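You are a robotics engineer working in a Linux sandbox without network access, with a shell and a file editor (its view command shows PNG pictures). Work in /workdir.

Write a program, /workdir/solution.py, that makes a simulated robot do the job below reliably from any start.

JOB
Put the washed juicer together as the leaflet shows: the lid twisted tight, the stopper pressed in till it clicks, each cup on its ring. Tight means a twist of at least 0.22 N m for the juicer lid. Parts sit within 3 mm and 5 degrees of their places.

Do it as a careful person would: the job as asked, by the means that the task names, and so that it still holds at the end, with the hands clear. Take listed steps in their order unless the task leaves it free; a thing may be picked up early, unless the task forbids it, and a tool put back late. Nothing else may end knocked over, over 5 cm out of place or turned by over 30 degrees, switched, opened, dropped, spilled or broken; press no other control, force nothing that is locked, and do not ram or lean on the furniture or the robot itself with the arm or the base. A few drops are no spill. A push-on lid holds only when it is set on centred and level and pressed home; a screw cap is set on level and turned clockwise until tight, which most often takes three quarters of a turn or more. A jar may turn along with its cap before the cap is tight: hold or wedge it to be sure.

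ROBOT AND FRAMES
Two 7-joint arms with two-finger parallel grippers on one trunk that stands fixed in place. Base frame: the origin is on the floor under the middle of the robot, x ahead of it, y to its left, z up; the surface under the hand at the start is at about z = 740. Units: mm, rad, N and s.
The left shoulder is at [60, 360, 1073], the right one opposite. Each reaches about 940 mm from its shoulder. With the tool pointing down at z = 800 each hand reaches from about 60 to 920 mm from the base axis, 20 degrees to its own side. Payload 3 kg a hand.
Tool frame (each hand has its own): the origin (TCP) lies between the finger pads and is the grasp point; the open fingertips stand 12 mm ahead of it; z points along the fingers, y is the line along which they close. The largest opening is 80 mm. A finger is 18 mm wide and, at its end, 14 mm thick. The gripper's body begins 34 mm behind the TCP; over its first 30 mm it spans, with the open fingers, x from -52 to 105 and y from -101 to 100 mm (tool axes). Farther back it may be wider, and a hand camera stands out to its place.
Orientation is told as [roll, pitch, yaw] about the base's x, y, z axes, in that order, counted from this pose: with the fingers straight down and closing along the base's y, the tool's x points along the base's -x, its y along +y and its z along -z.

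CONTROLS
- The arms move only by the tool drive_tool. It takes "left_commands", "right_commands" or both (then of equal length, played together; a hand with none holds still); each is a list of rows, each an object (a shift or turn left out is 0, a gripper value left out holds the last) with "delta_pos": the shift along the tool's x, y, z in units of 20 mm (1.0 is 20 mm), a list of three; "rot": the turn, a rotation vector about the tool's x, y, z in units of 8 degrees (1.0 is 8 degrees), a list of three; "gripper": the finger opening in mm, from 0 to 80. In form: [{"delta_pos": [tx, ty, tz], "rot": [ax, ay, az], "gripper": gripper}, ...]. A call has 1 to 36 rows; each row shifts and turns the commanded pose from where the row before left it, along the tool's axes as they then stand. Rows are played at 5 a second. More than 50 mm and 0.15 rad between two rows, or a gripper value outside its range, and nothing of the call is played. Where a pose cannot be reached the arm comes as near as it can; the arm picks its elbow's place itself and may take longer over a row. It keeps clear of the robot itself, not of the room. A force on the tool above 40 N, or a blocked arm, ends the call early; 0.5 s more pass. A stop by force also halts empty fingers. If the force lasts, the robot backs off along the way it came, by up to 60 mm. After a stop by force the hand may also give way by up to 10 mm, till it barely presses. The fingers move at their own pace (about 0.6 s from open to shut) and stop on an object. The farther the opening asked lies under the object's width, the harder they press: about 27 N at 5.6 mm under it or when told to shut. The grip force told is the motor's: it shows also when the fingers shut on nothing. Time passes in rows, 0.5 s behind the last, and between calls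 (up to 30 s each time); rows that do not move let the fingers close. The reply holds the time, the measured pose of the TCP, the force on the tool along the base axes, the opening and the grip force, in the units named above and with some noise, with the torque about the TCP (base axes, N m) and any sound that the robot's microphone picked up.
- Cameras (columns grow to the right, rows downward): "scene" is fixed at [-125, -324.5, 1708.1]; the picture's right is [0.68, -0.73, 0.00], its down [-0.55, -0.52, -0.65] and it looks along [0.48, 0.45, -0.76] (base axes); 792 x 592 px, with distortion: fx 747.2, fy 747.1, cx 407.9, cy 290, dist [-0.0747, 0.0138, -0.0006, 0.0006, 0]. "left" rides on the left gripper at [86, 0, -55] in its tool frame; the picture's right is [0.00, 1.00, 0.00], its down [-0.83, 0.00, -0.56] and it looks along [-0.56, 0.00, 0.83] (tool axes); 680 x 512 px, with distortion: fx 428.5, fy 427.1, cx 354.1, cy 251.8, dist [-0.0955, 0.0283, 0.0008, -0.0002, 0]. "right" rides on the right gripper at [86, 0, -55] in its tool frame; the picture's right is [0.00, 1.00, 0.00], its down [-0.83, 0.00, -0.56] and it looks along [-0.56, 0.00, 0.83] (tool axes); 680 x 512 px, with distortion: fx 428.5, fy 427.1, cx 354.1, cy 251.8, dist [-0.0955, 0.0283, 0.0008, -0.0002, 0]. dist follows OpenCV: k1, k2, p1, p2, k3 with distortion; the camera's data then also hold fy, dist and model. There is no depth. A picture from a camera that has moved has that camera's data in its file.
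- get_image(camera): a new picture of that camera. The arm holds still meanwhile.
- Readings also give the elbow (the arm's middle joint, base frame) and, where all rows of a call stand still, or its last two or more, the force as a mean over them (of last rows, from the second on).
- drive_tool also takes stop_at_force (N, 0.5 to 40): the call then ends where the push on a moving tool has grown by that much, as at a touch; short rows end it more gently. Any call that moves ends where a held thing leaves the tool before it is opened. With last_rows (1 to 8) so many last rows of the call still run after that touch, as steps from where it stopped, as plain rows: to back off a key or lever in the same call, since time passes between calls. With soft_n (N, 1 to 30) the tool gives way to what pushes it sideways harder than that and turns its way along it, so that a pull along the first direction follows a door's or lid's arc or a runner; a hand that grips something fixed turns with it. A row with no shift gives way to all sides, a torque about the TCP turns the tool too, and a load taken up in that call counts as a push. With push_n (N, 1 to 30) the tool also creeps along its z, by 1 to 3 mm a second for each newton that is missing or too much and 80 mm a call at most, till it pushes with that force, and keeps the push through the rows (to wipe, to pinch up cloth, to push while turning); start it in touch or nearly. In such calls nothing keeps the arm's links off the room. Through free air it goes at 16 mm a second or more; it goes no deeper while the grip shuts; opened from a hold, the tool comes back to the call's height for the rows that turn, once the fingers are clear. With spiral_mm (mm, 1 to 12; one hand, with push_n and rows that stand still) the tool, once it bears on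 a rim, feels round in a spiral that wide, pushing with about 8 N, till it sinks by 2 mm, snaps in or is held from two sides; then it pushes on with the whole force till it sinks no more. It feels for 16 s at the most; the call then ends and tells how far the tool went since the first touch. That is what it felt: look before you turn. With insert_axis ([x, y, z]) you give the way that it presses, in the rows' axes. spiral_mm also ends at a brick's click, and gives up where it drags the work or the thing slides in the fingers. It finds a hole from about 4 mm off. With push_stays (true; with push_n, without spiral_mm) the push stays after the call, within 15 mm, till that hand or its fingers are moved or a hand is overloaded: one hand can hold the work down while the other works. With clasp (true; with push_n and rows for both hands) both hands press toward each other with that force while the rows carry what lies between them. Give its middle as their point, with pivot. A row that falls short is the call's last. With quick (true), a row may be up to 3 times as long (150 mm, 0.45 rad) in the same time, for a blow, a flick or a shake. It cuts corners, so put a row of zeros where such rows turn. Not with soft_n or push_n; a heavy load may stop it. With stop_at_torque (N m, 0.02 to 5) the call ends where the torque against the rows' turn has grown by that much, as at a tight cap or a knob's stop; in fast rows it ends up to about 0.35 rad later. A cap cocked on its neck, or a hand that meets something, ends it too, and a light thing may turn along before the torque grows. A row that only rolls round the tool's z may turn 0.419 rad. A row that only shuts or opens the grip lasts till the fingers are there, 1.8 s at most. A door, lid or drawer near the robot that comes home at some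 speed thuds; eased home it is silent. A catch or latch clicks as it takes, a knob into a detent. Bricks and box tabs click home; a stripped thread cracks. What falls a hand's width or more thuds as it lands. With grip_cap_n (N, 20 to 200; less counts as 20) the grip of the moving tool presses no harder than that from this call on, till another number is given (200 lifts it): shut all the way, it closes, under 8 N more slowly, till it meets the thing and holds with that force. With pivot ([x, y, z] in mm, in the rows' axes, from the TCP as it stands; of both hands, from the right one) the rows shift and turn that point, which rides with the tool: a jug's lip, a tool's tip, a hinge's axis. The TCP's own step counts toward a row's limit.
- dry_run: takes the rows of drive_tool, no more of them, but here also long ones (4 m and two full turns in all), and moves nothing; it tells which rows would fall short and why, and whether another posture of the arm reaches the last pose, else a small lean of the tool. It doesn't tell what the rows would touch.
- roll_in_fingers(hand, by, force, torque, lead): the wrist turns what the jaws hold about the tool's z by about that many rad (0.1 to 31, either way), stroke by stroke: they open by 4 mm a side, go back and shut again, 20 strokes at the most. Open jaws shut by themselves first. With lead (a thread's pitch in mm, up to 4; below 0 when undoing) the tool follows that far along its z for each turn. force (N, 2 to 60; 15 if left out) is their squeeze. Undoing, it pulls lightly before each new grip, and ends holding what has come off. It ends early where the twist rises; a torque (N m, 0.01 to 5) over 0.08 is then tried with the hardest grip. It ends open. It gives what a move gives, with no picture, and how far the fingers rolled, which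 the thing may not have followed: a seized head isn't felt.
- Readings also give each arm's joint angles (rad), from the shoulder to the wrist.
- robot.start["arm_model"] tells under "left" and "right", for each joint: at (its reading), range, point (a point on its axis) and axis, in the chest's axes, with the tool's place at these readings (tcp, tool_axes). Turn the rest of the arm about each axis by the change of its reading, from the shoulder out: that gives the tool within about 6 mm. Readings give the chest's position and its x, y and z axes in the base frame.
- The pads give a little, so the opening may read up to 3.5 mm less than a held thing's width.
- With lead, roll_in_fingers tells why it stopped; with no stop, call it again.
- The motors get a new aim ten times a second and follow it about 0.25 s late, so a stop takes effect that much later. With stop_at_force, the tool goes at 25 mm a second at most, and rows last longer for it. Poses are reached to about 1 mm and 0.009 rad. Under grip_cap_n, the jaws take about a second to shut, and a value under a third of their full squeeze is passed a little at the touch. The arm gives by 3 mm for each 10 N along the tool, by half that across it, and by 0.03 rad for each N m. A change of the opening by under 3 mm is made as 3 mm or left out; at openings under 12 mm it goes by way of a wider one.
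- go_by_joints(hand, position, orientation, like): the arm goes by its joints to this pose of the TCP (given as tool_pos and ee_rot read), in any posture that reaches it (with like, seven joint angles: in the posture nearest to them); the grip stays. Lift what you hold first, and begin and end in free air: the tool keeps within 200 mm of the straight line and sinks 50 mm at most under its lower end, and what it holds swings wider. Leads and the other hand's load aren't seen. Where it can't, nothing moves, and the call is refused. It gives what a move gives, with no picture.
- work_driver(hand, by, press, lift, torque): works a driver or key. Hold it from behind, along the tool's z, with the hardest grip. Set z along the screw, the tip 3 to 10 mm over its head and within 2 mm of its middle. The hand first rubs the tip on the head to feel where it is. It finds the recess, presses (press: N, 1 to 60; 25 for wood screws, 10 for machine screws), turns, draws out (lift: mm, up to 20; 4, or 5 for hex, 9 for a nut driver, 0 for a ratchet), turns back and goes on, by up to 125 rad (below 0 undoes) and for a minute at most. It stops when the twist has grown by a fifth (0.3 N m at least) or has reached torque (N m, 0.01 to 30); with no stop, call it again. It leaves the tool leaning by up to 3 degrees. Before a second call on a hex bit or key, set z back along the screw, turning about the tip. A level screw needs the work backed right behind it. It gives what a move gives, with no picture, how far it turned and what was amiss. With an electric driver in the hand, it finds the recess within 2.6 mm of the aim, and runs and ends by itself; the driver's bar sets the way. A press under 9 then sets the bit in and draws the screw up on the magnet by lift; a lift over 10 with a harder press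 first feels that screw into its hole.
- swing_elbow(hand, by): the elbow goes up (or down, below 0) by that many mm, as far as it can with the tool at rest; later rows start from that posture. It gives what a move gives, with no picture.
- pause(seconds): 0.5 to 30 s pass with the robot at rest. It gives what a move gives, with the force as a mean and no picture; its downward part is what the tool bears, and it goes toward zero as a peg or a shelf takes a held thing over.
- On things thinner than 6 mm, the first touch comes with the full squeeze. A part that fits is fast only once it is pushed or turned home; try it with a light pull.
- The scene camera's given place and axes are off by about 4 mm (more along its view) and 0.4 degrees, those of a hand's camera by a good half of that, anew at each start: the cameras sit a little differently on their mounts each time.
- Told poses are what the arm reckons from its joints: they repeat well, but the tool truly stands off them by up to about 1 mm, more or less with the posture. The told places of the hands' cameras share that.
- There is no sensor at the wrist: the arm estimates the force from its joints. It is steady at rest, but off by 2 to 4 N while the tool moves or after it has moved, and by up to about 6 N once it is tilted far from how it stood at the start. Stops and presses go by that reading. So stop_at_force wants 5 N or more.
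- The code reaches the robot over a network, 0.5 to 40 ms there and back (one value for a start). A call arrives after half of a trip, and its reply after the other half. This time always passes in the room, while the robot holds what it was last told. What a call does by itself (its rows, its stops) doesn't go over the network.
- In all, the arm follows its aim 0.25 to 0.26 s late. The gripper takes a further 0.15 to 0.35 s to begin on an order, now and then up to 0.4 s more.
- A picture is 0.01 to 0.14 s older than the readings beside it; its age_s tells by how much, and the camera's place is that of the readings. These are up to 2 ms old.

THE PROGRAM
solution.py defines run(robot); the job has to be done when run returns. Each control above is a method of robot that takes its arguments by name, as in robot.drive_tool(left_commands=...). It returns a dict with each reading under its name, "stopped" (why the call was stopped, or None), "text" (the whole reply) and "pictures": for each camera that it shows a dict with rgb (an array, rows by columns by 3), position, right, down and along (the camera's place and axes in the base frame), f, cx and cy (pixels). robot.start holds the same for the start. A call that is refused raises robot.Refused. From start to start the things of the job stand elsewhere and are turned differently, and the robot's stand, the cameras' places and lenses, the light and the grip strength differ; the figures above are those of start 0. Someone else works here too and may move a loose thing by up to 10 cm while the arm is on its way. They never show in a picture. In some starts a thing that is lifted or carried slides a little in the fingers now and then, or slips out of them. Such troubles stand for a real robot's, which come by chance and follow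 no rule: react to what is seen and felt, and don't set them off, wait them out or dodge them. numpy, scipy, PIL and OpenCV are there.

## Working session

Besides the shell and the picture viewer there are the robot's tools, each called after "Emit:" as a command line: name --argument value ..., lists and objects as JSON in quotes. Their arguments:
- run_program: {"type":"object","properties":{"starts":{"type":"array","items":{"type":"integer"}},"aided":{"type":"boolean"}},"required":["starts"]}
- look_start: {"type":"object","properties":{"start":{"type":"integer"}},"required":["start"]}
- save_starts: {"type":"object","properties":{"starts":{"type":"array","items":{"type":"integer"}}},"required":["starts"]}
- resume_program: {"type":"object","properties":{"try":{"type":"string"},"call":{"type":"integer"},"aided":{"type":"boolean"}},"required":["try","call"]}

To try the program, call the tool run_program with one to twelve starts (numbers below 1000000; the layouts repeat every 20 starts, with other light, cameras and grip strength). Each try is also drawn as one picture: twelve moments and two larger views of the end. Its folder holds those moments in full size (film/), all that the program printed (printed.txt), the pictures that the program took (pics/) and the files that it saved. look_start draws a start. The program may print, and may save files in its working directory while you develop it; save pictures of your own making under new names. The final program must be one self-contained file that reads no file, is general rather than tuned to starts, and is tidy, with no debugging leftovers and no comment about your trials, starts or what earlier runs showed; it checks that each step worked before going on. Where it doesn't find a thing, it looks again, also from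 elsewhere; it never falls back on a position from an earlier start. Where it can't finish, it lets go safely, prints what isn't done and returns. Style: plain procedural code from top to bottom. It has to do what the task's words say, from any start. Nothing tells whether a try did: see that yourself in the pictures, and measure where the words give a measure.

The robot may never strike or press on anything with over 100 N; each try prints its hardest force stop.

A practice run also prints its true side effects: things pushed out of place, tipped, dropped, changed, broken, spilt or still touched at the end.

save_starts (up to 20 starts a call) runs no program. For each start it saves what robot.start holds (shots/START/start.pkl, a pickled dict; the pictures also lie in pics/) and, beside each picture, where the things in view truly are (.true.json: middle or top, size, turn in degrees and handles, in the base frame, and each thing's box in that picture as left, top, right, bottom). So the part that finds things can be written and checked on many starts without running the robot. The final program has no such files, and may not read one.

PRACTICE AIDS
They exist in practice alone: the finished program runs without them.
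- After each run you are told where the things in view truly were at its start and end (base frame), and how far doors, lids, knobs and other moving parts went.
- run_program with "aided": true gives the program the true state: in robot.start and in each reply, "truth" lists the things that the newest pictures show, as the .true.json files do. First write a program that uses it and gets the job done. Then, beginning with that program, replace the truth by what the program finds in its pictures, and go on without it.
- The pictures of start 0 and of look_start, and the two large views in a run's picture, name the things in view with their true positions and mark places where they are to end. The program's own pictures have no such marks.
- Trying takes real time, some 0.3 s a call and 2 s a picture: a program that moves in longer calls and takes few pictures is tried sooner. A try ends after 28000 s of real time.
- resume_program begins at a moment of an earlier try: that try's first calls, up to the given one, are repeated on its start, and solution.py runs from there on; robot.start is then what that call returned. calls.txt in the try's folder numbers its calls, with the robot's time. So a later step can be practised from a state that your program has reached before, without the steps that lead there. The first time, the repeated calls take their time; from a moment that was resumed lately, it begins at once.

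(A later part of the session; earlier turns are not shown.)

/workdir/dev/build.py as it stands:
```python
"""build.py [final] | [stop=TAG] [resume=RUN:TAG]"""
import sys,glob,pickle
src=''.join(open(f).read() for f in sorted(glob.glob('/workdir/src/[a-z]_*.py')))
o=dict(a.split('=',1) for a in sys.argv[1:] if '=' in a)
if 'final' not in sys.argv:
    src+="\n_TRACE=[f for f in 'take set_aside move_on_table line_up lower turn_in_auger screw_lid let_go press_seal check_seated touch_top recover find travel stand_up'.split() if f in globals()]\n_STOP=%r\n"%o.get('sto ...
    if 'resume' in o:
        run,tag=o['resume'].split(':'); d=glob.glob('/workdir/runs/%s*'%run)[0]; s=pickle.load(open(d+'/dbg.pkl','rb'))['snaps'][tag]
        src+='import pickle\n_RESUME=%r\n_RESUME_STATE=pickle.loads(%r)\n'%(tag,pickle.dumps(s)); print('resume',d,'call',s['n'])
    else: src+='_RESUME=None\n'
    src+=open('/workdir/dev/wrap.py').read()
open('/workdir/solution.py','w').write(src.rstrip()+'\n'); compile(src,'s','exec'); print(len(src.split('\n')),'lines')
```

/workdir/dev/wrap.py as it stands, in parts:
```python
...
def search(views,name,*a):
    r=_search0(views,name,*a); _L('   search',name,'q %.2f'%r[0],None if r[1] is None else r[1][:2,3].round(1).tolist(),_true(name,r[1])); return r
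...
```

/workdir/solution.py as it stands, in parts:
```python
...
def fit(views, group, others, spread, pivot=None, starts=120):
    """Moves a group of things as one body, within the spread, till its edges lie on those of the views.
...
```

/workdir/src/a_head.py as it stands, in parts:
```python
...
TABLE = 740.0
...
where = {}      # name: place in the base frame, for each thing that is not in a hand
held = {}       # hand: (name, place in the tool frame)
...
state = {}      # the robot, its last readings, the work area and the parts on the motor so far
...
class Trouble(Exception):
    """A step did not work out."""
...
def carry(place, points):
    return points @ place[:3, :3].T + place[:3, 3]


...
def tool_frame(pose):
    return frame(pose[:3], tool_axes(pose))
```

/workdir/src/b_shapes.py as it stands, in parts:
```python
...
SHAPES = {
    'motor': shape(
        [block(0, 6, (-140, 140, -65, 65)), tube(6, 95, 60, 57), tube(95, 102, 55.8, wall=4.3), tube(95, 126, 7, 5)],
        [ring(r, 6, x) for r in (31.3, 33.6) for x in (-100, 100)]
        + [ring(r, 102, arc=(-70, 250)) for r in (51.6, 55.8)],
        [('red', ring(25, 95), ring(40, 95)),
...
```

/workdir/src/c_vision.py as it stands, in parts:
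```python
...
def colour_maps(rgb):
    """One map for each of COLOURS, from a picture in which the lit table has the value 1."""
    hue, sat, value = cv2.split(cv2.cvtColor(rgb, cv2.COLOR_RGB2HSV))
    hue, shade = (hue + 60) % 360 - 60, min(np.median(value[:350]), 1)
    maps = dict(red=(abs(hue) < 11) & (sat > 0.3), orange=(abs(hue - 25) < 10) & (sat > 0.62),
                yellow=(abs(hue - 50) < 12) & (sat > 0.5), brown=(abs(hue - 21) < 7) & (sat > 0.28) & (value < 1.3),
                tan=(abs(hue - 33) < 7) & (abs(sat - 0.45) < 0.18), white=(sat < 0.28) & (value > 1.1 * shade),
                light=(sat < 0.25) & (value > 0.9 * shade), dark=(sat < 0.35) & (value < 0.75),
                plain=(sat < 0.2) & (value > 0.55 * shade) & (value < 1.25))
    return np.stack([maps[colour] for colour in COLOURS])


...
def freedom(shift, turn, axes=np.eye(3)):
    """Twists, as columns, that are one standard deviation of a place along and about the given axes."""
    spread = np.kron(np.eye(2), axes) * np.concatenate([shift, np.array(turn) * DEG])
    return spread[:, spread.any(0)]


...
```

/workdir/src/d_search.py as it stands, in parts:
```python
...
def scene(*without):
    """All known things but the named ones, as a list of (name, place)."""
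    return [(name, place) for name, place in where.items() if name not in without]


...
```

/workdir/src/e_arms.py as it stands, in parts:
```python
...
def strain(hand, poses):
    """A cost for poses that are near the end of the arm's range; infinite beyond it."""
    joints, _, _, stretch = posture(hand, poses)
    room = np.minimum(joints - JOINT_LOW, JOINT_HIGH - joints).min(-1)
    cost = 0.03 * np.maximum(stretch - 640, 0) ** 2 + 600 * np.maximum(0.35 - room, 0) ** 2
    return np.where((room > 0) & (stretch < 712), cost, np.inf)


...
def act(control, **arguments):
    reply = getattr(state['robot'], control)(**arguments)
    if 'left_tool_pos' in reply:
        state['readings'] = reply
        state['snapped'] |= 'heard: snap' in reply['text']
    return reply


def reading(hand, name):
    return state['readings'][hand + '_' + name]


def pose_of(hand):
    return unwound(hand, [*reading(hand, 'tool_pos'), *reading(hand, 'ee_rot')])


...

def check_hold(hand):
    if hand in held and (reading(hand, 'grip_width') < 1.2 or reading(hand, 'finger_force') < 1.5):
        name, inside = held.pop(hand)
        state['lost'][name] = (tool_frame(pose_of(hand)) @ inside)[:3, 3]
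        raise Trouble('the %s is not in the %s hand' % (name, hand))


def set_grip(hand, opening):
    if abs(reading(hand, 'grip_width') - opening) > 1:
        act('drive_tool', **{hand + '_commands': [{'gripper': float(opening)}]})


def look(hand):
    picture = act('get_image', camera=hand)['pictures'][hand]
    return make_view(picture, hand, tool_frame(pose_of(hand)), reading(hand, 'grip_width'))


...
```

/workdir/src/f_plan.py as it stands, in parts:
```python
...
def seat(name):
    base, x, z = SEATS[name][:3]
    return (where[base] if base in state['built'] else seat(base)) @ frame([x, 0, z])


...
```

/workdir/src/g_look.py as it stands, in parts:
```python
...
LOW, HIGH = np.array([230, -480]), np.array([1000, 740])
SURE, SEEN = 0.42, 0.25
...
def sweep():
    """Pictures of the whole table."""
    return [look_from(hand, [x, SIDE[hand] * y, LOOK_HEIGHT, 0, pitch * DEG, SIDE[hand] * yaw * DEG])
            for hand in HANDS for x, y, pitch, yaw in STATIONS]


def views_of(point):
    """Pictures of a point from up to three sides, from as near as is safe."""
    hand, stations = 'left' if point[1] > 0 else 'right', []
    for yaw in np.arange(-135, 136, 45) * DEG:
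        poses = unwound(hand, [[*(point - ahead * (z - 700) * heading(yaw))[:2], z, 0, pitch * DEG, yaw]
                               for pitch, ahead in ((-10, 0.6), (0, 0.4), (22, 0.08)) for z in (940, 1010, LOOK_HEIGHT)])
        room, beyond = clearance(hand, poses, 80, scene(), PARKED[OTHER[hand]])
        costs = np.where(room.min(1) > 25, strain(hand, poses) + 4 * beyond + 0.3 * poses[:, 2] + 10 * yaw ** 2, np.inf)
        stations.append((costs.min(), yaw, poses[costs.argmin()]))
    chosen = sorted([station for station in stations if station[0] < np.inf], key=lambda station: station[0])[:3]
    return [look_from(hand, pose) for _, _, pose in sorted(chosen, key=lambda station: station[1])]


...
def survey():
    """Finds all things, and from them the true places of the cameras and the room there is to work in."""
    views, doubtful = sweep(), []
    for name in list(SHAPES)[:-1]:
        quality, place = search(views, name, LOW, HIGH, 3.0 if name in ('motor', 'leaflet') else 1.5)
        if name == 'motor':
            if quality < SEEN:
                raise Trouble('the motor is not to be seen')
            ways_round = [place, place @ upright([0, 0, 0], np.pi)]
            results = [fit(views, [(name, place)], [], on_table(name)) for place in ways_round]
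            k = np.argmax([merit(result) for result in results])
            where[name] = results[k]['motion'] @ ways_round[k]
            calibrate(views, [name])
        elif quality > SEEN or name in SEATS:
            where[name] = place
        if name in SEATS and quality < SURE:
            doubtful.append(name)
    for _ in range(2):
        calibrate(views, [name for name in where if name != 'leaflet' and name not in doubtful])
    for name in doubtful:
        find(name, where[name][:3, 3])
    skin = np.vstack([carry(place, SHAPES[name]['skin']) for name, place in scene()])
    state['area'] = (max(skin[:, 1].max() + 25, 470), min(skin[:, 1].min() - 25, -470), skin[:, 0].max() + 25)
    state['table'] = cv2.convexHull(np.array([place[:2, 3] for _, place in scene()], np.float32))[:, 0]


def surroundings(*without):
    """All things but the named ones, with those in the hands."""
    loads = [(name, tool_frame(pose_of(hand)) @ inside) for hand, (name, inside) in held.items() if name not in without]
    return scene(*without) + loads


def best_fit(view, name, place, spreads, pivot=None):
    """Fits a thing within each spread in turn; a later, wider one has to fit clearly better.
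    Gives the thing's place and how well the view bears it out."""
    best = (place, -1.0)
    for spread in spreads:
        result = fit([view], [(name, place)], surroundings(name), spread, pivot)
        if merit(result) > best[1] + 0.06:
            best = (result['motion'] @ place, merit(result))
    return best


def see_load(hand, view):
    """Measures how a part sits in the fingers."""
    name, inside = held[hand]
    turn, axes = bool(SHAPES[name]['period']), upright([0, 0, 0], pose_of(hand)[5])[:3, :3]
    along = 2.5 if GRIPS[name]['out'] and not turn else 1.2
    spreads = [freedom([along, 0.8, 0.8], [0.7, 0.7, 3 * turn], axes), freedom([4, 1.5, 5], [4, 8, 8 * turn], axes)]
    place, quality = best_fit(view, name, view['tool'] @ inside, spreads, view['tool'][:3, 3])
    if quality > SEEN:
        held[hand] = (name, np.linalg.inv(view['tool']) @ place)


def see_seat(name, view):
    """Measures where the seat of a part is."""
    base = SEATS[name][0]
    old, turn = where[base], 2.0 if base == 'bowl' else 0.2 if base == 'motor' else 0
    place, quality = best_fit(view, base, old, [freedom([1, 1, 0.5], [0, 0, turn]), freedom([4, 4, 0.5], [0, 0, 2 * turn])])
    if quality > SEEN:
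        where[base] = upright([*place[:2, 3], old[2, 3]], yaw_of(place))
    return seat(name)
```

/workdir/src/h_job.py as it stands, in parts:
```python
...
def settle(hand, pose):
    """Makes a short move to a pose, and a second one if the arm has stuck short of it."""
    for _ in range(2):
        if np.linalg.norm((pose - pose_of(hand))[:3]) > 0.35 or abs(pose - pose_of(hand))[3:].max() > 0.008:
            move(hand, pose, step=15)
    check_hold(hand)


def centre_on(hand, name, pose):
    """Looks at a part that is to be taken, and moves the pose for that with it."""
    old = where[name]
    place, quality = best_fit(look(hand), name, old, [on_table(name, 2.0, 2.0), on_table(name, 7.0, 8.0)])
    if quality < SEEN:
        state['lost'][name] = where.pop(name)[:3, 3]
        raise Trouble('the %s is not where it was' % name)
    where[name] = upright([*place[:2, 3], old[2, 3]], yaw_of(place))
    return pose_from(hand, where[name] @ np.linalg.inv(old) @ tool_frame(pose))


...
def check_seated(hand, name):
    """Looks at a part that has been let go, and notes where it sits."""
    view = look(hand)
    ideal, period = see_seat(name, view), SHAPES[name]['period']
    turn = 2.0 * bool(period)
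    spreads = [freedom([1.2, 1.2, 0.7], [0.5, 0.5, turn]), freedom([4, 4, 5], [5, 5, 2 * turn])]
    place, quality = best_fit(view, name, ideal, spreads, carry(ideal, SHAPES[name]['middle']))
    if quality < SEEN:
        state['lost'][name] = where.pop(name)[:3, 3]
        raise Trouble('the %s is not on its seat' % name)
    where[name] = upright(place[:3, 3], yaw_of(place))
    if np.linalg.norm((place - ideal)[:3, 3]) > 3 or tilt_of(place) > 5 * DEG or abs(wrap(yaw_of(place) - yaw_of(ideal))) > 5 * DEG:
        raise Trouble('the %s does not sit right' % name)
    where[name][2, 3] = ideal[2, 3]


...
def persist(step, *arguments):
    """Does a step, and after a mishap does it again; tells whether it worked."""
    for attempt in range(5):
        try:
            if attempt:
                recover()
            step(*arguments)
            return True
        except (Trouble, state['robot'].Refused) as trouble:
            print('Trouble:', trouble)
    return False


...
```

```bash
cd /workdir && cat > dev/ed.py <<'E'
def sub(f,a,b):
    import glob
    f=glob.glob('/workdir/src/%s_*.py'%f[0])[0]
    s=open(f).read(); assert s.count(a)==1,(f,a,s.count(a)); open(f,'w').write(s.replace(a,b))
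def func(f,name,new):
    import glob,re
    f=glob.glob('/workdir/src/%s_*.py'%f[0])[0]
    s=open(f).read(); m=re.search(r'^def %s\(.*?(?=^\S|\Z)'%name,s.replace('\ndef %s('%name,'\ndef %s('%name),re.S|re.M)
    i=s.index('def %s('%name) if s.startswith('def %s('%name) else s.index('\ndef %s('%name)+1
    m=re.search(r'\n\n\n|\n*\Z',s[i:]); j=i+m.start()
    open(f,'w').write(s[:i]+new.strip('\n')+s[j:])
E
cd dev && python - <<'E'
from ed import *
sub('c',"brown=(abs(hue - 21) < 7)","brown=(abs(hue - 19) < 8)")
sub('c',"tan=(abs(hue - 33) < 7)","tan=(abs(hue - 31) < 7)")
sub('c',"dark=(sat < 0.35) & (value < 0.75)","dark=(sat < 0.35) & (value < 0.78)")
func('e','check_hold','''
def check_hold(hand):
    """Makes sure that the load of a hand is still in it. A weak grip is read again after a while."""
    def empty():
        return reading(hand, 'grip_width') < 1.2 or reading(hand, 'finger_force') < 1.5

    if hand in held and empty() and act('pause', seconds=1.5) and empty():
        name, inside = held.pop(hand)
        state['lost'][name] = (tool_frame(pose_of(hand)) @ inside)[:3, 3]
        raise Trouble('the %s is not in the %s hand' % (name, hand))
''')
sub('g',"costs = np.where(room.min(1) > 25, strain(hand, poses) + 4 * beyond + 0.3 * poses[:, 2] + 10 * yaw ** 2, np.inf)",
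 "costs = np.where((room.min(1) > 25) & (beyond == 0), strain(hand, poses) + 0.3 * poses[:, 2] + 10 * yaw ** 2, np.inf)")
func('g','find','''
def on_seat(name, views):
    """The place of a part that should be on its seat, and how well the views bear it out."""
    ideal, turn = seat(name), 2.0 * bool(SHAPES[name]['period'])
    spreads = [freedom([1.2, 1.2, 0.7], [0.5, 0.5, turn]), freedom([4, 4, 5], [5, 5, 2 * turn])]
    return best_fit(views, name, ideal, spreads, carry(ideal, SHAPES[name]['middle']))


def find(name, near):
    """Looks for a part: on its seat if that is close by, on the table round a point, then all over."""
    where.pop(name, None)
    state['lost'][name] = near
    views, quality = views_of(near), 0
    if views and near[2] > TABLE + 3 and np.linalg.norm((near - seat(name)[:3, 3])[:2]) < 60:
        place, quality = on_seat(name, views)
    if views and quality < SURE:
        quality, place = search(views, name, near[:2] - 150, near[:2] + 150)
    if quality < SURE:
        quality, place = search(views + sweep(), name, LOW, HIGH)
    if quality < SEEN:
        raise Trouble('the %s is not to be seen' % name)
    where[name] = place
    del state['lost'][name]


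def note_area():
    """Notes how far the things reach to the left, to the right and to the back: so far there is no wall."""
    skin = np.vstack([carry(place, SHAPES[name]['skin']) for name, place in scene()])
    state['area'] = (max(skin[:, 1].max() + 25, 470), min(skin[:, 1].min() - 25, -470), skin[:, 0].max() + 25)
    state['table'] = cv2.convexHull(np.array([place[:2, 3] for _, place in scene()], np.float32))[:, 0]
''')
sub('g','''    for name in doubtful:
        find(name, where[name][:3, 3])
    skin = np.vstack([carry(place, SHAPES[name]['skin']) for name, place in scene()])
    state['area'] = (max(skin[:, 1].max() + 25, 470), min(skin[:, 1].min() - 25, -470), skin[:, 0].max() + 25)
    state['table'] = cv2.convexHull(np.array([place[:2, 3] for _, place in scene()], np.float32))[:, 0]
''','''    state['lost'] = {name: where.pop(name)[:3, 3] for name in doubtful}
    note_area()
    for name in doubtful:
        find(name, state['lost'][name])
    note_area()
''')
sub('g','''def best_fit(view, name, place, spreads, pivot=None):
    """Fits a thing within each spread in turn; a later, wider one has to fit clearly better.
    Gives the thing's place and how well the view bears it out."""''','''def best_fit(views, name, place, spreads, pivot=None):
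    """Fits a thing within each spread in turn; a later, wider one has to fit clearly better.
    Gives the thing's place and how well the views bear it out."""''')
sub('g',"result = fit([view], [(name, place)], surroundings(name), spread, pivot)","result = fit(views, [(name, place)], surroundings(name), spread, pivot)")
sub('g',"best_fit(view, name, view['tool'] @ inside","best_fit([view], name, view['tool'] @ inside")
sub('g',"best_fit(view, base, old,","best_fit([view], base, old,")
sub('h',"best_fit(look(hand), name, old,","best_fit([look(hand)], name, old,")
sub('h','''    ideal, period = see_seat(name, view), SHAPES[name]['period']
    turn = 2.0 * bool(period)
    spreads = [freedom([1.2, 1.2, 0.7], [0.5, 0.5, turn]), freedom([4, 4, 5], [5, 5, 2 * turn])]
    place, quality = best_fit(view, name, ideal, spreads, carry(ideal, SHAPES[name]['middle']))
''','''    ideal = see_seat(name, view)
    place, quality = on_seat(name, [view])
''')
E
cd .. && sed -i 's/for attempt in range(5):/for attempt in range(3):/' src/h_job.py && python dev/build.py
```

```text
1433 lines
```

Emit:
run_program --starts '[28,21,23]' --aided true

```text
start 28: the program ran to its end; ended at 605 s after 489 calls; force stops 0; side effects: ju gate is still touched; picture: runs/017_start28/film.png
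truly, at the start (base frame, mm): juicer motor middle [655.0, 97.0, 803.0], turned -88.0 degrees; juicer bowl middle [821.0, 394.0, 765.0], turned 0.0 degrees; shaft seal middle [479.0, 172.0, 746.0], turned -111.0 degrees; sweeper cage middle [538.0, 336.0, 767.0], turned -156.0 degrees; juice strainer middle [409.0, 536.0, 772.0], turned 94.0 degrees; juicer auger middle [489.0, -51.0, 777.0], turned 144.0 degrees; feed hopper middle [671.0, -340.0, 762.0], turned -155.0 degrees; food pusher middle [531.0, -148.0, 784.0], turned -12.0 degrees; pulp gate middle [415.0, 186.0, 756.0], turned -77.0 degrees; juice cup middle [542.0, 490.0, 778.0], turned 154.0 degrees; pulp cup middle [512.0, -338.0, 778.0], turned 75.0 degrees; juicer lid middle [653.0, -164.0, 787.0], turned 78.0 degrees; spout stopper middle [539.0, 43.0, 752.0], turned -1.0 degrees; stopper block middle [485.0, 100.0, 749.0], turned -90.0 degrees
truly, at the end (base frame, mm): juicer motor middle [655.0, 97.0, 803.0], turned -88.0 degrees; juicer bowl middle [652.0, 100.0, 860.0], turned -89.0 degrees; sweeper cage middle [655.0, 97.0, 866.0], turned 179.0 degrees; juice strainer middle [656.0, 96.0, 871.0], turned 42.0 degrees; juicer auger middle [655.0, 97.0, 885.0], turned 152.0 degrees; feed hopper middle [671.0, -340.0, 762.0], turned -155.0 degrees; food pusher middle [531.0, -148.0, 784.0], turned -12.0 degrees; pulp gate middle [472.0, -361.0, 1243.0], turned 180.0 degrees; juice cup middle [542.0, 490.0, 778.0], turned 154.0 degrees; pulp cup middle [512.0, -338.0, 778.0], turned 75.0 degrees; juicer lid middle [656.0, 97.0, 922.0], turned -101.0 degrees; spout stopper middle [539.0, 43.0, 752.0], turned -1.0 degrees
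Trouble: the bowl is not where it was
Trouble: the gate does not go on to its seat
Trouble: the gate does not go on to its seat
Trouble: the gate does not go on to its seat
Not done: gate, stopper, hopper, pusher, pulp cup, juice cup
calls 489 looks 85 cpu 101

start 21: the program ran to its end; ended at 506 s after 380 calls; force stops 0; side effects: none; picture: runs/017_start21/film.png
truly, at the start (base frame, mm): juicer motor middle [536.0, 108.0, 803.0], turned -98.0 degrees; juicer bowl middle [690.0, 415.0, 765.0], turned -118.0 degrees; shaft seal middle [336.0, -111.0, 746.0], turned 107.0 degrees; sweeper cage middle [341.0, 234.0, 767.0], turned -150.0 degrees; juice strainer middle [450.0, 390.0, 772.0], turned -52.0 degrees; juicer auger middle [302.0, 119.0, 777.0], turned 89.0 degrees; feed hopper middle [498.0, -328.0, 762.0], turned -68.0 degrees; food pusher middle [308.0, 36.0, 784.0], turned 18.0 degrees; pulp gate middle [468.0, 292.0, 756.0], turned 54.0 degrees; juice cup middle [449.0, 518.0, 778.0], turned -92.0 degrees; pulp cup middle [463.0, -203.0, 778.0], turned -43.0 degrees; juicer lid middle [612.0, -135.0, 787.0], turned 104.0 degrees; spout stopper middle [374.0, -253.0, 752.0], turned 101.0 degrees; stopper block middle [385.0, 100.0, 749.0], turned -90.0 degrees; juicer leaflet middle [802.0, 22.0, 873.0], turned -90.0 degrees
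truly, at the end (base frame, mm): juicer motor middle [536.0, 108.0, 803.0], turned -98.0 degrees; juicer bowl middle [599.0, -148.0, 765.0], turned -93.0 degrees; sweeper cage middle [602.0, -152.0, 771.0], turned 163.0 degrees; juice strainer middle [601.0, -153.0, 776.0], turned 4.0 degrees; juicer auger middle [603.0, -151.0, 790.0], turned 87.0 degrees; feed hopper middle [498.0, -328.0, 762.0], turned -68.0 degrees; food pusher middle [308.0, 36.0, 784.0], turned 18.0 degrees; pulp gate middle [468.0, 292.0, 756.0], turned 54.0 degrees; juice cup middle [449.0, 518.0, 778.0], turned -92.0 degrees; pulp cup middle [463.0, -203.0, 778.0], turned -43.0 degrees; juicer lid middle [602.0, -151.0, 828.0], turned -58.0 degrees; spout stopper middle [374.0, -253.0, 752.0], turned 101.0 degrees
Trouble: the bowl is not where it was
Trouble: the strainer is not in the left hand
Trouble: the lid does not get tight
Trouble: the lid is not where it was
Trouble: something is in the way to the lid
Not done: lid, gate, stopper, hopper, pusher, pulp cup, juice cup
calls 380 looks 78 cpu 106

start 23: the program ran to its end; ended at 525 s after 381 calls; force stops 0; side effects: none; picture: runs/017_start23/film.png
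truly, at the start (base frame, mm): juicer motor middle [518.0, 47.0, 803.0], turned -88.0 degrees; juicer bowl middle [595.0, 347.0, 765.0], turned -85.0 degrees; shaft seal middle [317.0, 69.0, 746.0], turned -78.0 degrees; sweeper cage middle [412.0, 297.0, 767.0], turned -90.0 degrees; juice strainer middle [455.0, 407.0, 772.0], turned 174.0 degrees; juicer auger middle [476.0, -350.0, 777.0], turned -97.0 degrees; feed hopper middle [642.0, -343.0, 762.0], turned -63.0 degrees; food pusher middle [480.0, -262.0, 784.0], turned 22.0 degrees; pulp gate middle [740.0, -212.0, 756.0], turned 28.0 degrees; juice cup middle [564.0, 513.0, 778.0], turned 70.0 degrees; pulp cup middle [606.0, -158.0, 778.0], turned -52.0 degrees; juicer lid middle [333.0, -154.0, 787.0], turned 96.0 degrees; spout stopper middle [625.0, 106.0, 752.0], turned 138.0 degrees; stopper block middle [385.0, 50.0, 749.0], turned -90.0 degrees
truly, at the end (base frame, mm): juicer motor middle [518.0, 47.0, 803.0], turned -88.0 degrees; juicer bowl middle [513.0, 50.0, 860.0], turned -88.0 degrees; shaft seal middle [517.0, 46.0, 842.0], turned -77.0 degrees; sweeper cage middle [517.0, 47.0, 866.0], turned -149.0 degrees; juice strainer middle [517.0, 47.0, 871.0], turned 114.0 degrees; juicer auger middle [517.0, 48.0, 885.0], turned -88.0 degrees; feed hopper middle [642.0, -343.0, 762.0], turned -63.0 degrees; food pusher middle [480.0, -262.0, 784.0], turned 22.0 degrees; pulp gate middle [354.0, -68.0, 745.0], turned -149.0 degrees; juice cup middle [564.0, 513.0, 778.0], turned 70.0 degrees; pulp cup middle [606.0, -158.0, 778.0], turned -52.0 degrees; juicer lid middle [517.0, 47.0, 922.0], turned -82.0 degrees; spout stopper middle [625.0, 106.0, 752.0], turned 138.0 degrees
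Trouble: the gate does not go on to its seat
Trouble: the gate is not in the right hand
Trouble: the gate is not where it was
Not done: gate, stopper, hopper, pusher, pulp cup, juice cup
calls 381 looks 69 cpu 93
```

```bash
cd /workdir; cat > dev/lg.sh <<'E'
#!/bin/bash
# lg.sh run from to : log lines by call number
awk -v a=$2 -v b=$3 '$1>=a && $1<=b' /workdir/runs/$1*/log.txt | sed -e 's/: the force on the tool changed.*/ FORCE/' -e 's/truetilt/tt/' -e 's/, /,/g' -e 's/  */ /g' | cut -c1-${4:-170}
E
chmod +x dev/lg.sh; for s in 28 21 23; do echo == $s; grep -E '===== (put|press)|!!!' runs/017_start$s/log.txt | cut -c1-100; done
```

```text
== 28
  52   47.5 ===== put_on bowl cpu 74
  61   92.8 !!! take the bowl is not where it was
  97  138.8 ===== put_on seal cpu 79
 132  178.6 ===== put_on cage cpu 81
 159  210.9 ===== put_on strainer cpu 83
 184  245.7 ===== put_on auger cpu 85
 209  279.4 ===== put_on lid cpu 87
 270  362.8 ===== put_on gate cpu 90
 334  431.2 !!! lower the gate does not go on to its seat
 409  512.8 !!! lower the gate does not go on to its seat
 487  599.2 !!! lower the gate does not go on to its seat
== 21
  52   49.2 ===== put_on bowl cpu 71
  61   93.9 !!! take the bowl is not where it was
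  97  138.1 ===== put_on seal cpu 76
 132  181.2 ===== put_on cage cpu 78
 159  214.6 ===== put_on strainer cpu 80
 169  228.9 !!! take the strainer is not in the left hand
 213  282.6 ===== put_on auger cpu 84
 239  315.2 ===== put_on lid cpu 86
 296  394.5 !!! screw_lid the lid does not get tight
 306  408.5 !!! set_aside the lid is not where it was
 306  408.5 !!! recover the lid is not where it was
 378  500.8 !!! take something is in the way to the lid
== 23
  61   92.4 ===== put_on bowl cpu 73
  89  132.6 ===== put_on seal cpu 75
 125  181.4 ===== put_on cage cpu 77
 154  221.8 ===== put_on strainer cpu 79
 178  254.3 ===== put_on auger cpu 81
 205  292.1 ===== put_on lid cpu 83
 269  378.6 ===== put_on gate cpu 86
 337  448.7 !!! lower the gate does not go on to its seat
 341  457.7 !!! travel the gate is not in the right hand
 341  457.7 !!! set_aside the gate is not in the right hand
 341  457.7 !!! recover the gate is not in the right hand
 377  511.3 !!! take the gate is not where it was
```

View /workdir/runs/017_start21/film.png

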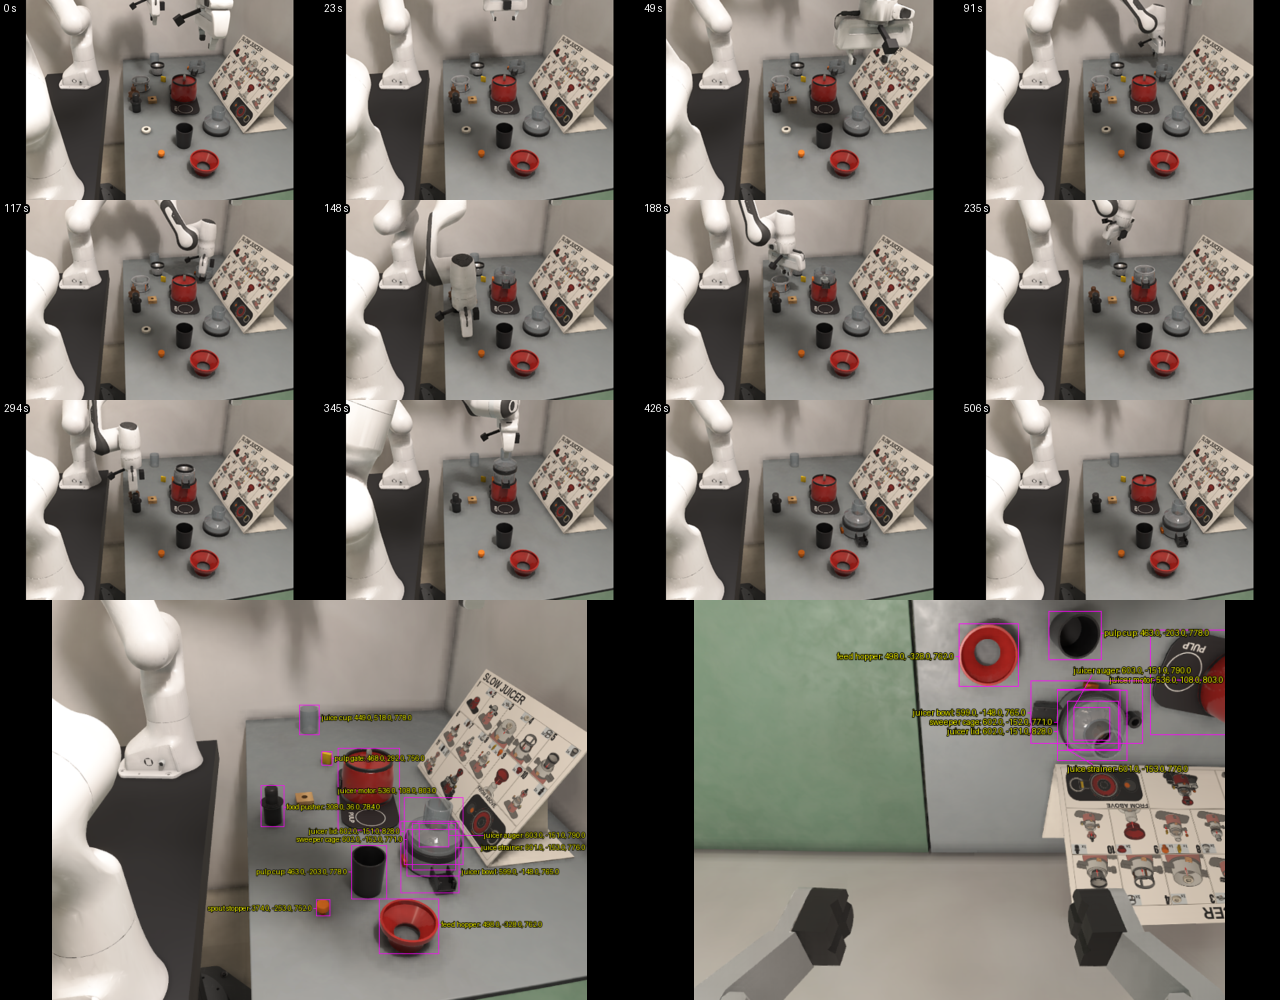

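```bash
cd /workdir && dev/lg.sh 017_start21 239 300 150
```

```text
 239 315.2 fit motor q 0.51 moved [0.3,-0.5,1.0] yaw -0.0 tilt 0.0 ERR [-0.1,-0.7,1.0] yaw -0.3 tt 0 age 0
 239 315.2 fit auger q 0.62 moved [-0.8,0.8,-0.1] yaw 0.0 tilt 0.1 ERR [-1.0,0.0,-0.1] yaw 0.0 tt 0 age 0
 239 315.2 ===== put_on lid cpu 86
 239 315.2 take lid ('right',0,0,0)
 239 315.2 travel left
 241 319.4 . l 16 [479.0,360.3,1259.6] [0.1,-0.3,-0.0] F [0.4,1.1,-0.4] Tz -0.27 w 40.3 0.1 j3 0.272 
 242 320.5 . r 1 [480.2,-360.4,1259.9] [0.2,-0.2,-0.1] F [-0.2,-0.5,0.8] Tz 0.06 w 72.2 0.2 j3 0.077 
 242 320.5 travel right
 244 324.9 . r 19 [612.5,-135.6,895.7] [0.1,0.0,-0.1] F [-0.3,0.4,2.1] Tz -0.09 w 72.2 0.0 j3 0.264 
 245 324.9 fit lid q 0.62 moved [0.1,-0.2,-0.7] yaw 0.0 tilt 0.0 ERR [0.5,-1.1,-0.2] yaw 0.0 tt 0 age 0
 246 327.0 . r 2 [612.9,-136.6,866.6] [0.1,0.0,-0.1] F [0.2,1.1,1.9] Tz 0.14 w 72.2 0.0 j3 0.248 
 247 329.5 . r 10 [612.7,-136.3,820.3] [-0.2,0.1,0.3] F [1.5,0.3,2.4] Tz 0.13 w 72.2 0.1 j3 0.218 
 248 329.5 fit lid q 0.73 moved [-0.5,0.3,-0.4] yaw 0.0 tilt 0.0 ERR [0.0,-0.9,0.1] yaw 0.0 tt 0 age 0
 249 330.6 . r 1 [612.3,-135.6,821.1] [-0.2,0.1,0.3] F [1.7,0.1,1.4] Tz 0.05 w 72.2 0.0 j3 0.218 
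 250 331.3 . r 1 [612.1,-136.1,820.7] [0.3,0.0,-0.2] F [1.8,-0.1,1.9] Tz 0.03 w 72.2 0.0 j3 0.222 
 251 333.2 . r 2 [611.9,-135.9,820.5] [0.2,-0.3,-0.2] F [0.6,1.1,2.8] Tz 0.0 w 49.6 40.1 j3 0.218 
 252 334.3 . r 3 [612.1,-136.5,851.1] [0.3,0.2,-0.2] F [0.8,-0.7,0.7] Tz -0.13 w 49.6 39.9 j3 0.239 
 252 334.3 travel right
 254 337.9 . r 15 [533.7,108.5,1030.6] [0.0,-0.3,-9.3] F [-0.9,1.8,-0.7] Tz -0.12 w 49.6 39.7 j3 0.375 
 254 337.9 line_up right lid
 255 337.9 fit lid q 0.74 moved [1.1,-0.1,-0.7] yaw -0.0 tilt 0.2 ERR [-0.3,-0.8,-0.1] yaw 0.0 tt 0 age 0
 255 337.9 fit bowl q 0.57 moved [0.9,-0.8,0.1] yaw 0.0 tilt 0.0 ERR [0.8,0.1,0.1] yaw -0.3 tt 0 age 0
 256 339.2 . r 1 [534.5,107.1,1030.8] [-0.1,0.2,-9.4] F [-0.3,2.4,-0.6] Tz -0.1 w 49.6 40.1 j3 0.377 
 257 339.9 . r 1 [535.5,107.1,1031.6] [-0.1,0.2,-9.3] F [0.1,2.0,-0.4] Tz -0.13 w 49.6 40.3 j3 0.377 
 258 342.9 . r 12 [534.8,107.3,972.3] [-0.1,-0.3,-9.3] F [0.8,0.7,1.3] Tz 0.09 w 49.6 40.0 j3 0.396 
 258 342.9 lower right lid
 258 342.9 line_up right lid
 259 342.9 fit lid q 0.75 moved [0.0,-0.0,-0.0] yaw 0.0 tilt 0.3 ERR [-0.2,-1.1,-0.4] yaw 0.0 tt 0 age 0
 259 342.9 fit bowl q 0.62 moved [0.4,-1.4,-1.1] yaw -0.0 tilt 0.0 ERR [1.2,-1.3,-1.1] yaw -0.4 tt 0 age 0
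 260 344.1 . r 1 [534.4,105.5,973.2] [-0.1,-0.3,-9.4] F [-0.6,1.2,1.3] Tz 0.01 w 49.6 39.8 j3 0.396 
 261 344.9 . r 1 [535.5,105.3,973.0] [0.5,0.2,-9.4] F [-0.1,0.7,1.8] Tz -0.04 w 49.6 39.2 j3 0.4 
 262 346.2 . r 4 [535.0,106.2,965.2] [-0.1,-0.3,-9.4] F [0.5,2.1,2.0] Tz 0.13 w 49.6 39.9 j3 0.393 
 263 347.7 . r 5 [534.9,106.3,959.4] [0.1,-0.3,-9.4] F [-0.6,1.3,3.5] Tz 0.09 w 49.6 39.9 j3 0.389 stopped in row 5 (right hand) FORCE
 264 349.0 . r 3 [534.8,106.2,959.4] [0.1,-0.4,-9.3] F [0.0,1.9,2.3] Tz 0.06 w 49.6 40.3 j3 0.389 stopped in row 3 (right hand) FORCE
 264 349.0 screw_lid right
 265 350.7 . r 6 [535.4,106.2,959.2] [0.3,0.0,-29.5] F [-0.9,2.4,3.8] Tz 0.07 w 49.6 39.8 j3 0.33 
 266 352.6 . r 1 [535.3,106.3,959.1] [0.2,-0.1,-29.5] F [-0.7,-0.1,1.0] Tz 0.03 w 69.6 0.2 j3 0.33 
 267 353.4 . r 1 [534.8,106.5,957.6] [0.1,0.4,-8.9] F [0.3,-0.1,2.2] Tz -0.01 w 69.6 0.0 j3 0.384 
 268 355.0 . r 1 [535.1,106.2,957.2] [0.0,0.4,-9.4] F [0.9,0.4,1.7] Tz -0.01 w 49.6 40.0 j3 0.382 
 269 356.7 . r 6 [535.2,106.4,956.9] [0.2,0.5,-29.6] F [1.2,2.0,4.9] Tz 0.09 w 49.6 39.9 j3 0.323 
 270 358.2 . r 1 [535.3,106.5,956.8] [0.1,0.4,-29.6] F [0.6,-0.4,1.9] Tz 0.05 w 70.7 0.0 j3 0.323 
 271 358.9 . r 1 [534.4,106.2,955.3] [0.0,0.4,-8.6] F [1.1,1.2,2.9] Tz 0.05 w 70.7 0.1 j3 0.377 
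 272 360.6 . r 1 [534.6,106.4,955.1] [-0.2,0.4,-9.0] F [1.3,1.0,1.6] Tz -0.05 w 49.2 39.7 j3 0.374 
 273 362.7 . r 6 [534.8,106.7,954.6] [0.0,0.4,-29.4] F [0.3,2.9,4.2] Tz 0.09 w 49.2 40.1 j3 0.314 
 274 363.8 . r 1 [534.8,105.4,953.4] [0.0,0.4,-29.4] F [-0.8,0.8,3.4] Tz 0.14 w 70.3 0.0 j3 0.314 
 275 364.5 . r 1 [534.9,105.6,953.0] [0.0,0.4,-8.8] F [-0.4,1.8,1.8] Tz 0.0 w 70.3 0.1 j3 0.367 
 276 366.1 . r 1 [535.2,106.3,953.1] [0.0,0.3,-9.0] F [-0.5,1.8,0.9] Tz -0.03 w 48.8 40.1 j3 0.367 
 277 367.8 . r 6 [535.3,106.8,952.7] [0.0,0.3,-29.4] F [-0.3,0.5,4.7] Tz -0.08 w 48.8 40.3 j3 0.304 
 278 369.0 . r 1 [535.1,105.9,950.7] [-0.5,0.2,-29.4] F [-0.5,-0.5,2.2] Tz -0.11 w 69.9 0.1 j3 0.302 
 279 369.7 . r 1 [535.0,106.1,950.9] [-0.5,0.1,-8.9] F [-0.4,0.2,1.1] Tz -0.25 w 69.9 0.1 j3 0.354 
 280 371.3 . r 1 [535.1,106.2,950.8] [-0.6,0.1,-9.2] F [-0.7,0.3,2.8] Tz -0.21 w 48.8 40.1 j3 0.353 
 281 373.4 . r 6 [535.6,106.6,950.1] [-0.6,0.1,-29.4] F [0.3,2.9,4.6] Tz -0.16 w 48.8 39.8 j3 0.293 
 282 374.9 . r 1 [535.7,106.6,950.0] [-0.7,0.1,-29.4] F [-0.1,0.1,1.1] Tz -0.18 w 69.9 0.0 j3 0.293 
 283 375.7 . r 1 [534.8,106.4,949.0] [-0.6,0.0,-9.0] F [-1.3,-0.7,2.1] Tz -0.03 w 69.9 0.1 j3 0.346 
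 284 377.3 . r 1 [534.9,106.3,949.1] [-0.6,0.0,-9.1] F [-0.7,0.2,1.3] Tz -0.12 w 49.2 40.1 j3 0.346 
 285 379.4 . r 6 [534.9,106.4,948.9] [-0.4,0.0,-29.5] F [1.0,4.2,2.0] Tz 0.05 w 49.2 40.2 j3 0.284 
 286 380.5 . r 1 [534.7,106.1,947.0] [-0.4,0.0,-29.5] F [1.0,1.3,2.6] Tz -0.03 w 70.3 0.0 j3 0.284 
 287 381.2 . r 1 [534.6,106.3,947.5] [-0.4,-0.1,-8.8] F [0.9,2.0,1.0] Tz -0.08 w 70.3 0.1 j3 0.339 
 288 383.0 . r 1 [534.8,106.4,947.3] [-0.5,-0.1,-9.0] F [1.3,2.0,1.9] Tz -0.12 w 49.6 39.6 j3 0.339 
 289 385.1 . r 6 [534.8,106.7,946.9] [-0.4,-0.1,-29.2] F [0.1,2.1,4.7] Tz 0.03 w 49.6 39.8 j3 0.278 
 290 386.8 . r 1 [534.8,106.8,946.8] [-0.5,-0.1,-29.2] F [-1.3,-0.1,1.2] Tz 0.01 w 70.3 0.1 j3 0.278 
 291 387.6 . r 1 [535.2,105.7,945.0] [-0.4,-0.5,-9.1] F [-0.7,0.4,0.2] Tz 0.08 w 70.3 0.1 j3 0.328 
 292 389.2 . r 1 [535.2,106.2,944.9] [-0.5,-0.5,-9.2] F [-0.9,1.1,0.3] Tz -0.01 w 49.6 40.2 j3 0.326 
 293 390.9 . r 6 [535.1,106.8,944.4] [-0.5,-0.5,-29.2] F [2.4,2.0,3.1] Tz 0.14 w 49.6 40.3 j3 0.267 
 294 392.0 . r 1 [535.1,105.9,942.2] [-0.5,-0.5,-29.7] F [0.8,0.6,0.5] Tz 0.08 w 69.6 0.1 j3 0.265 
 295 392.7 . r 1 [534.9,106.3,942.8] [-0.5,-0.6,-8.7] F [0.1,1.5,1.7] Tz 0.01 w 69.6 0.0 j3 0.321 
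 296 394.5 . r 1 [535.3,106.5,942.6] [-0.6,-0.6,-9.2] F [-0.4,1.3,0.6] Tz -0.02 w 49.6 39.1 j3 0.319 
 296 394.5 !!! screw_lid the lid does not get tight
 296 394.5 recover
 297 397.5 . r 5 [534.8,105.8,1002.3] [-0.5,-0.6,-9.2] F [1.7,-0.9,-3.6] Tz -0.18 w 49.6 39.7 j3 0.333 
 297 397.5 set_aside right
 297 397.5 travel right
 299 402.0 . r 15 [600.7,-151.7,865.4] [0.3,-0.1,-0.3] F [-1.6,0.1,-2.0] Tz -0.14 w 49.6 39.8 j3 0.176 
 300 402.0 fit lid q 0.34 moved [-0.2,0.4,0.8] yaw 0.0 tilt 1.0 ERR [-0.3,-0.3,-13.5] yaw 0.0 tt 1 age 0
```

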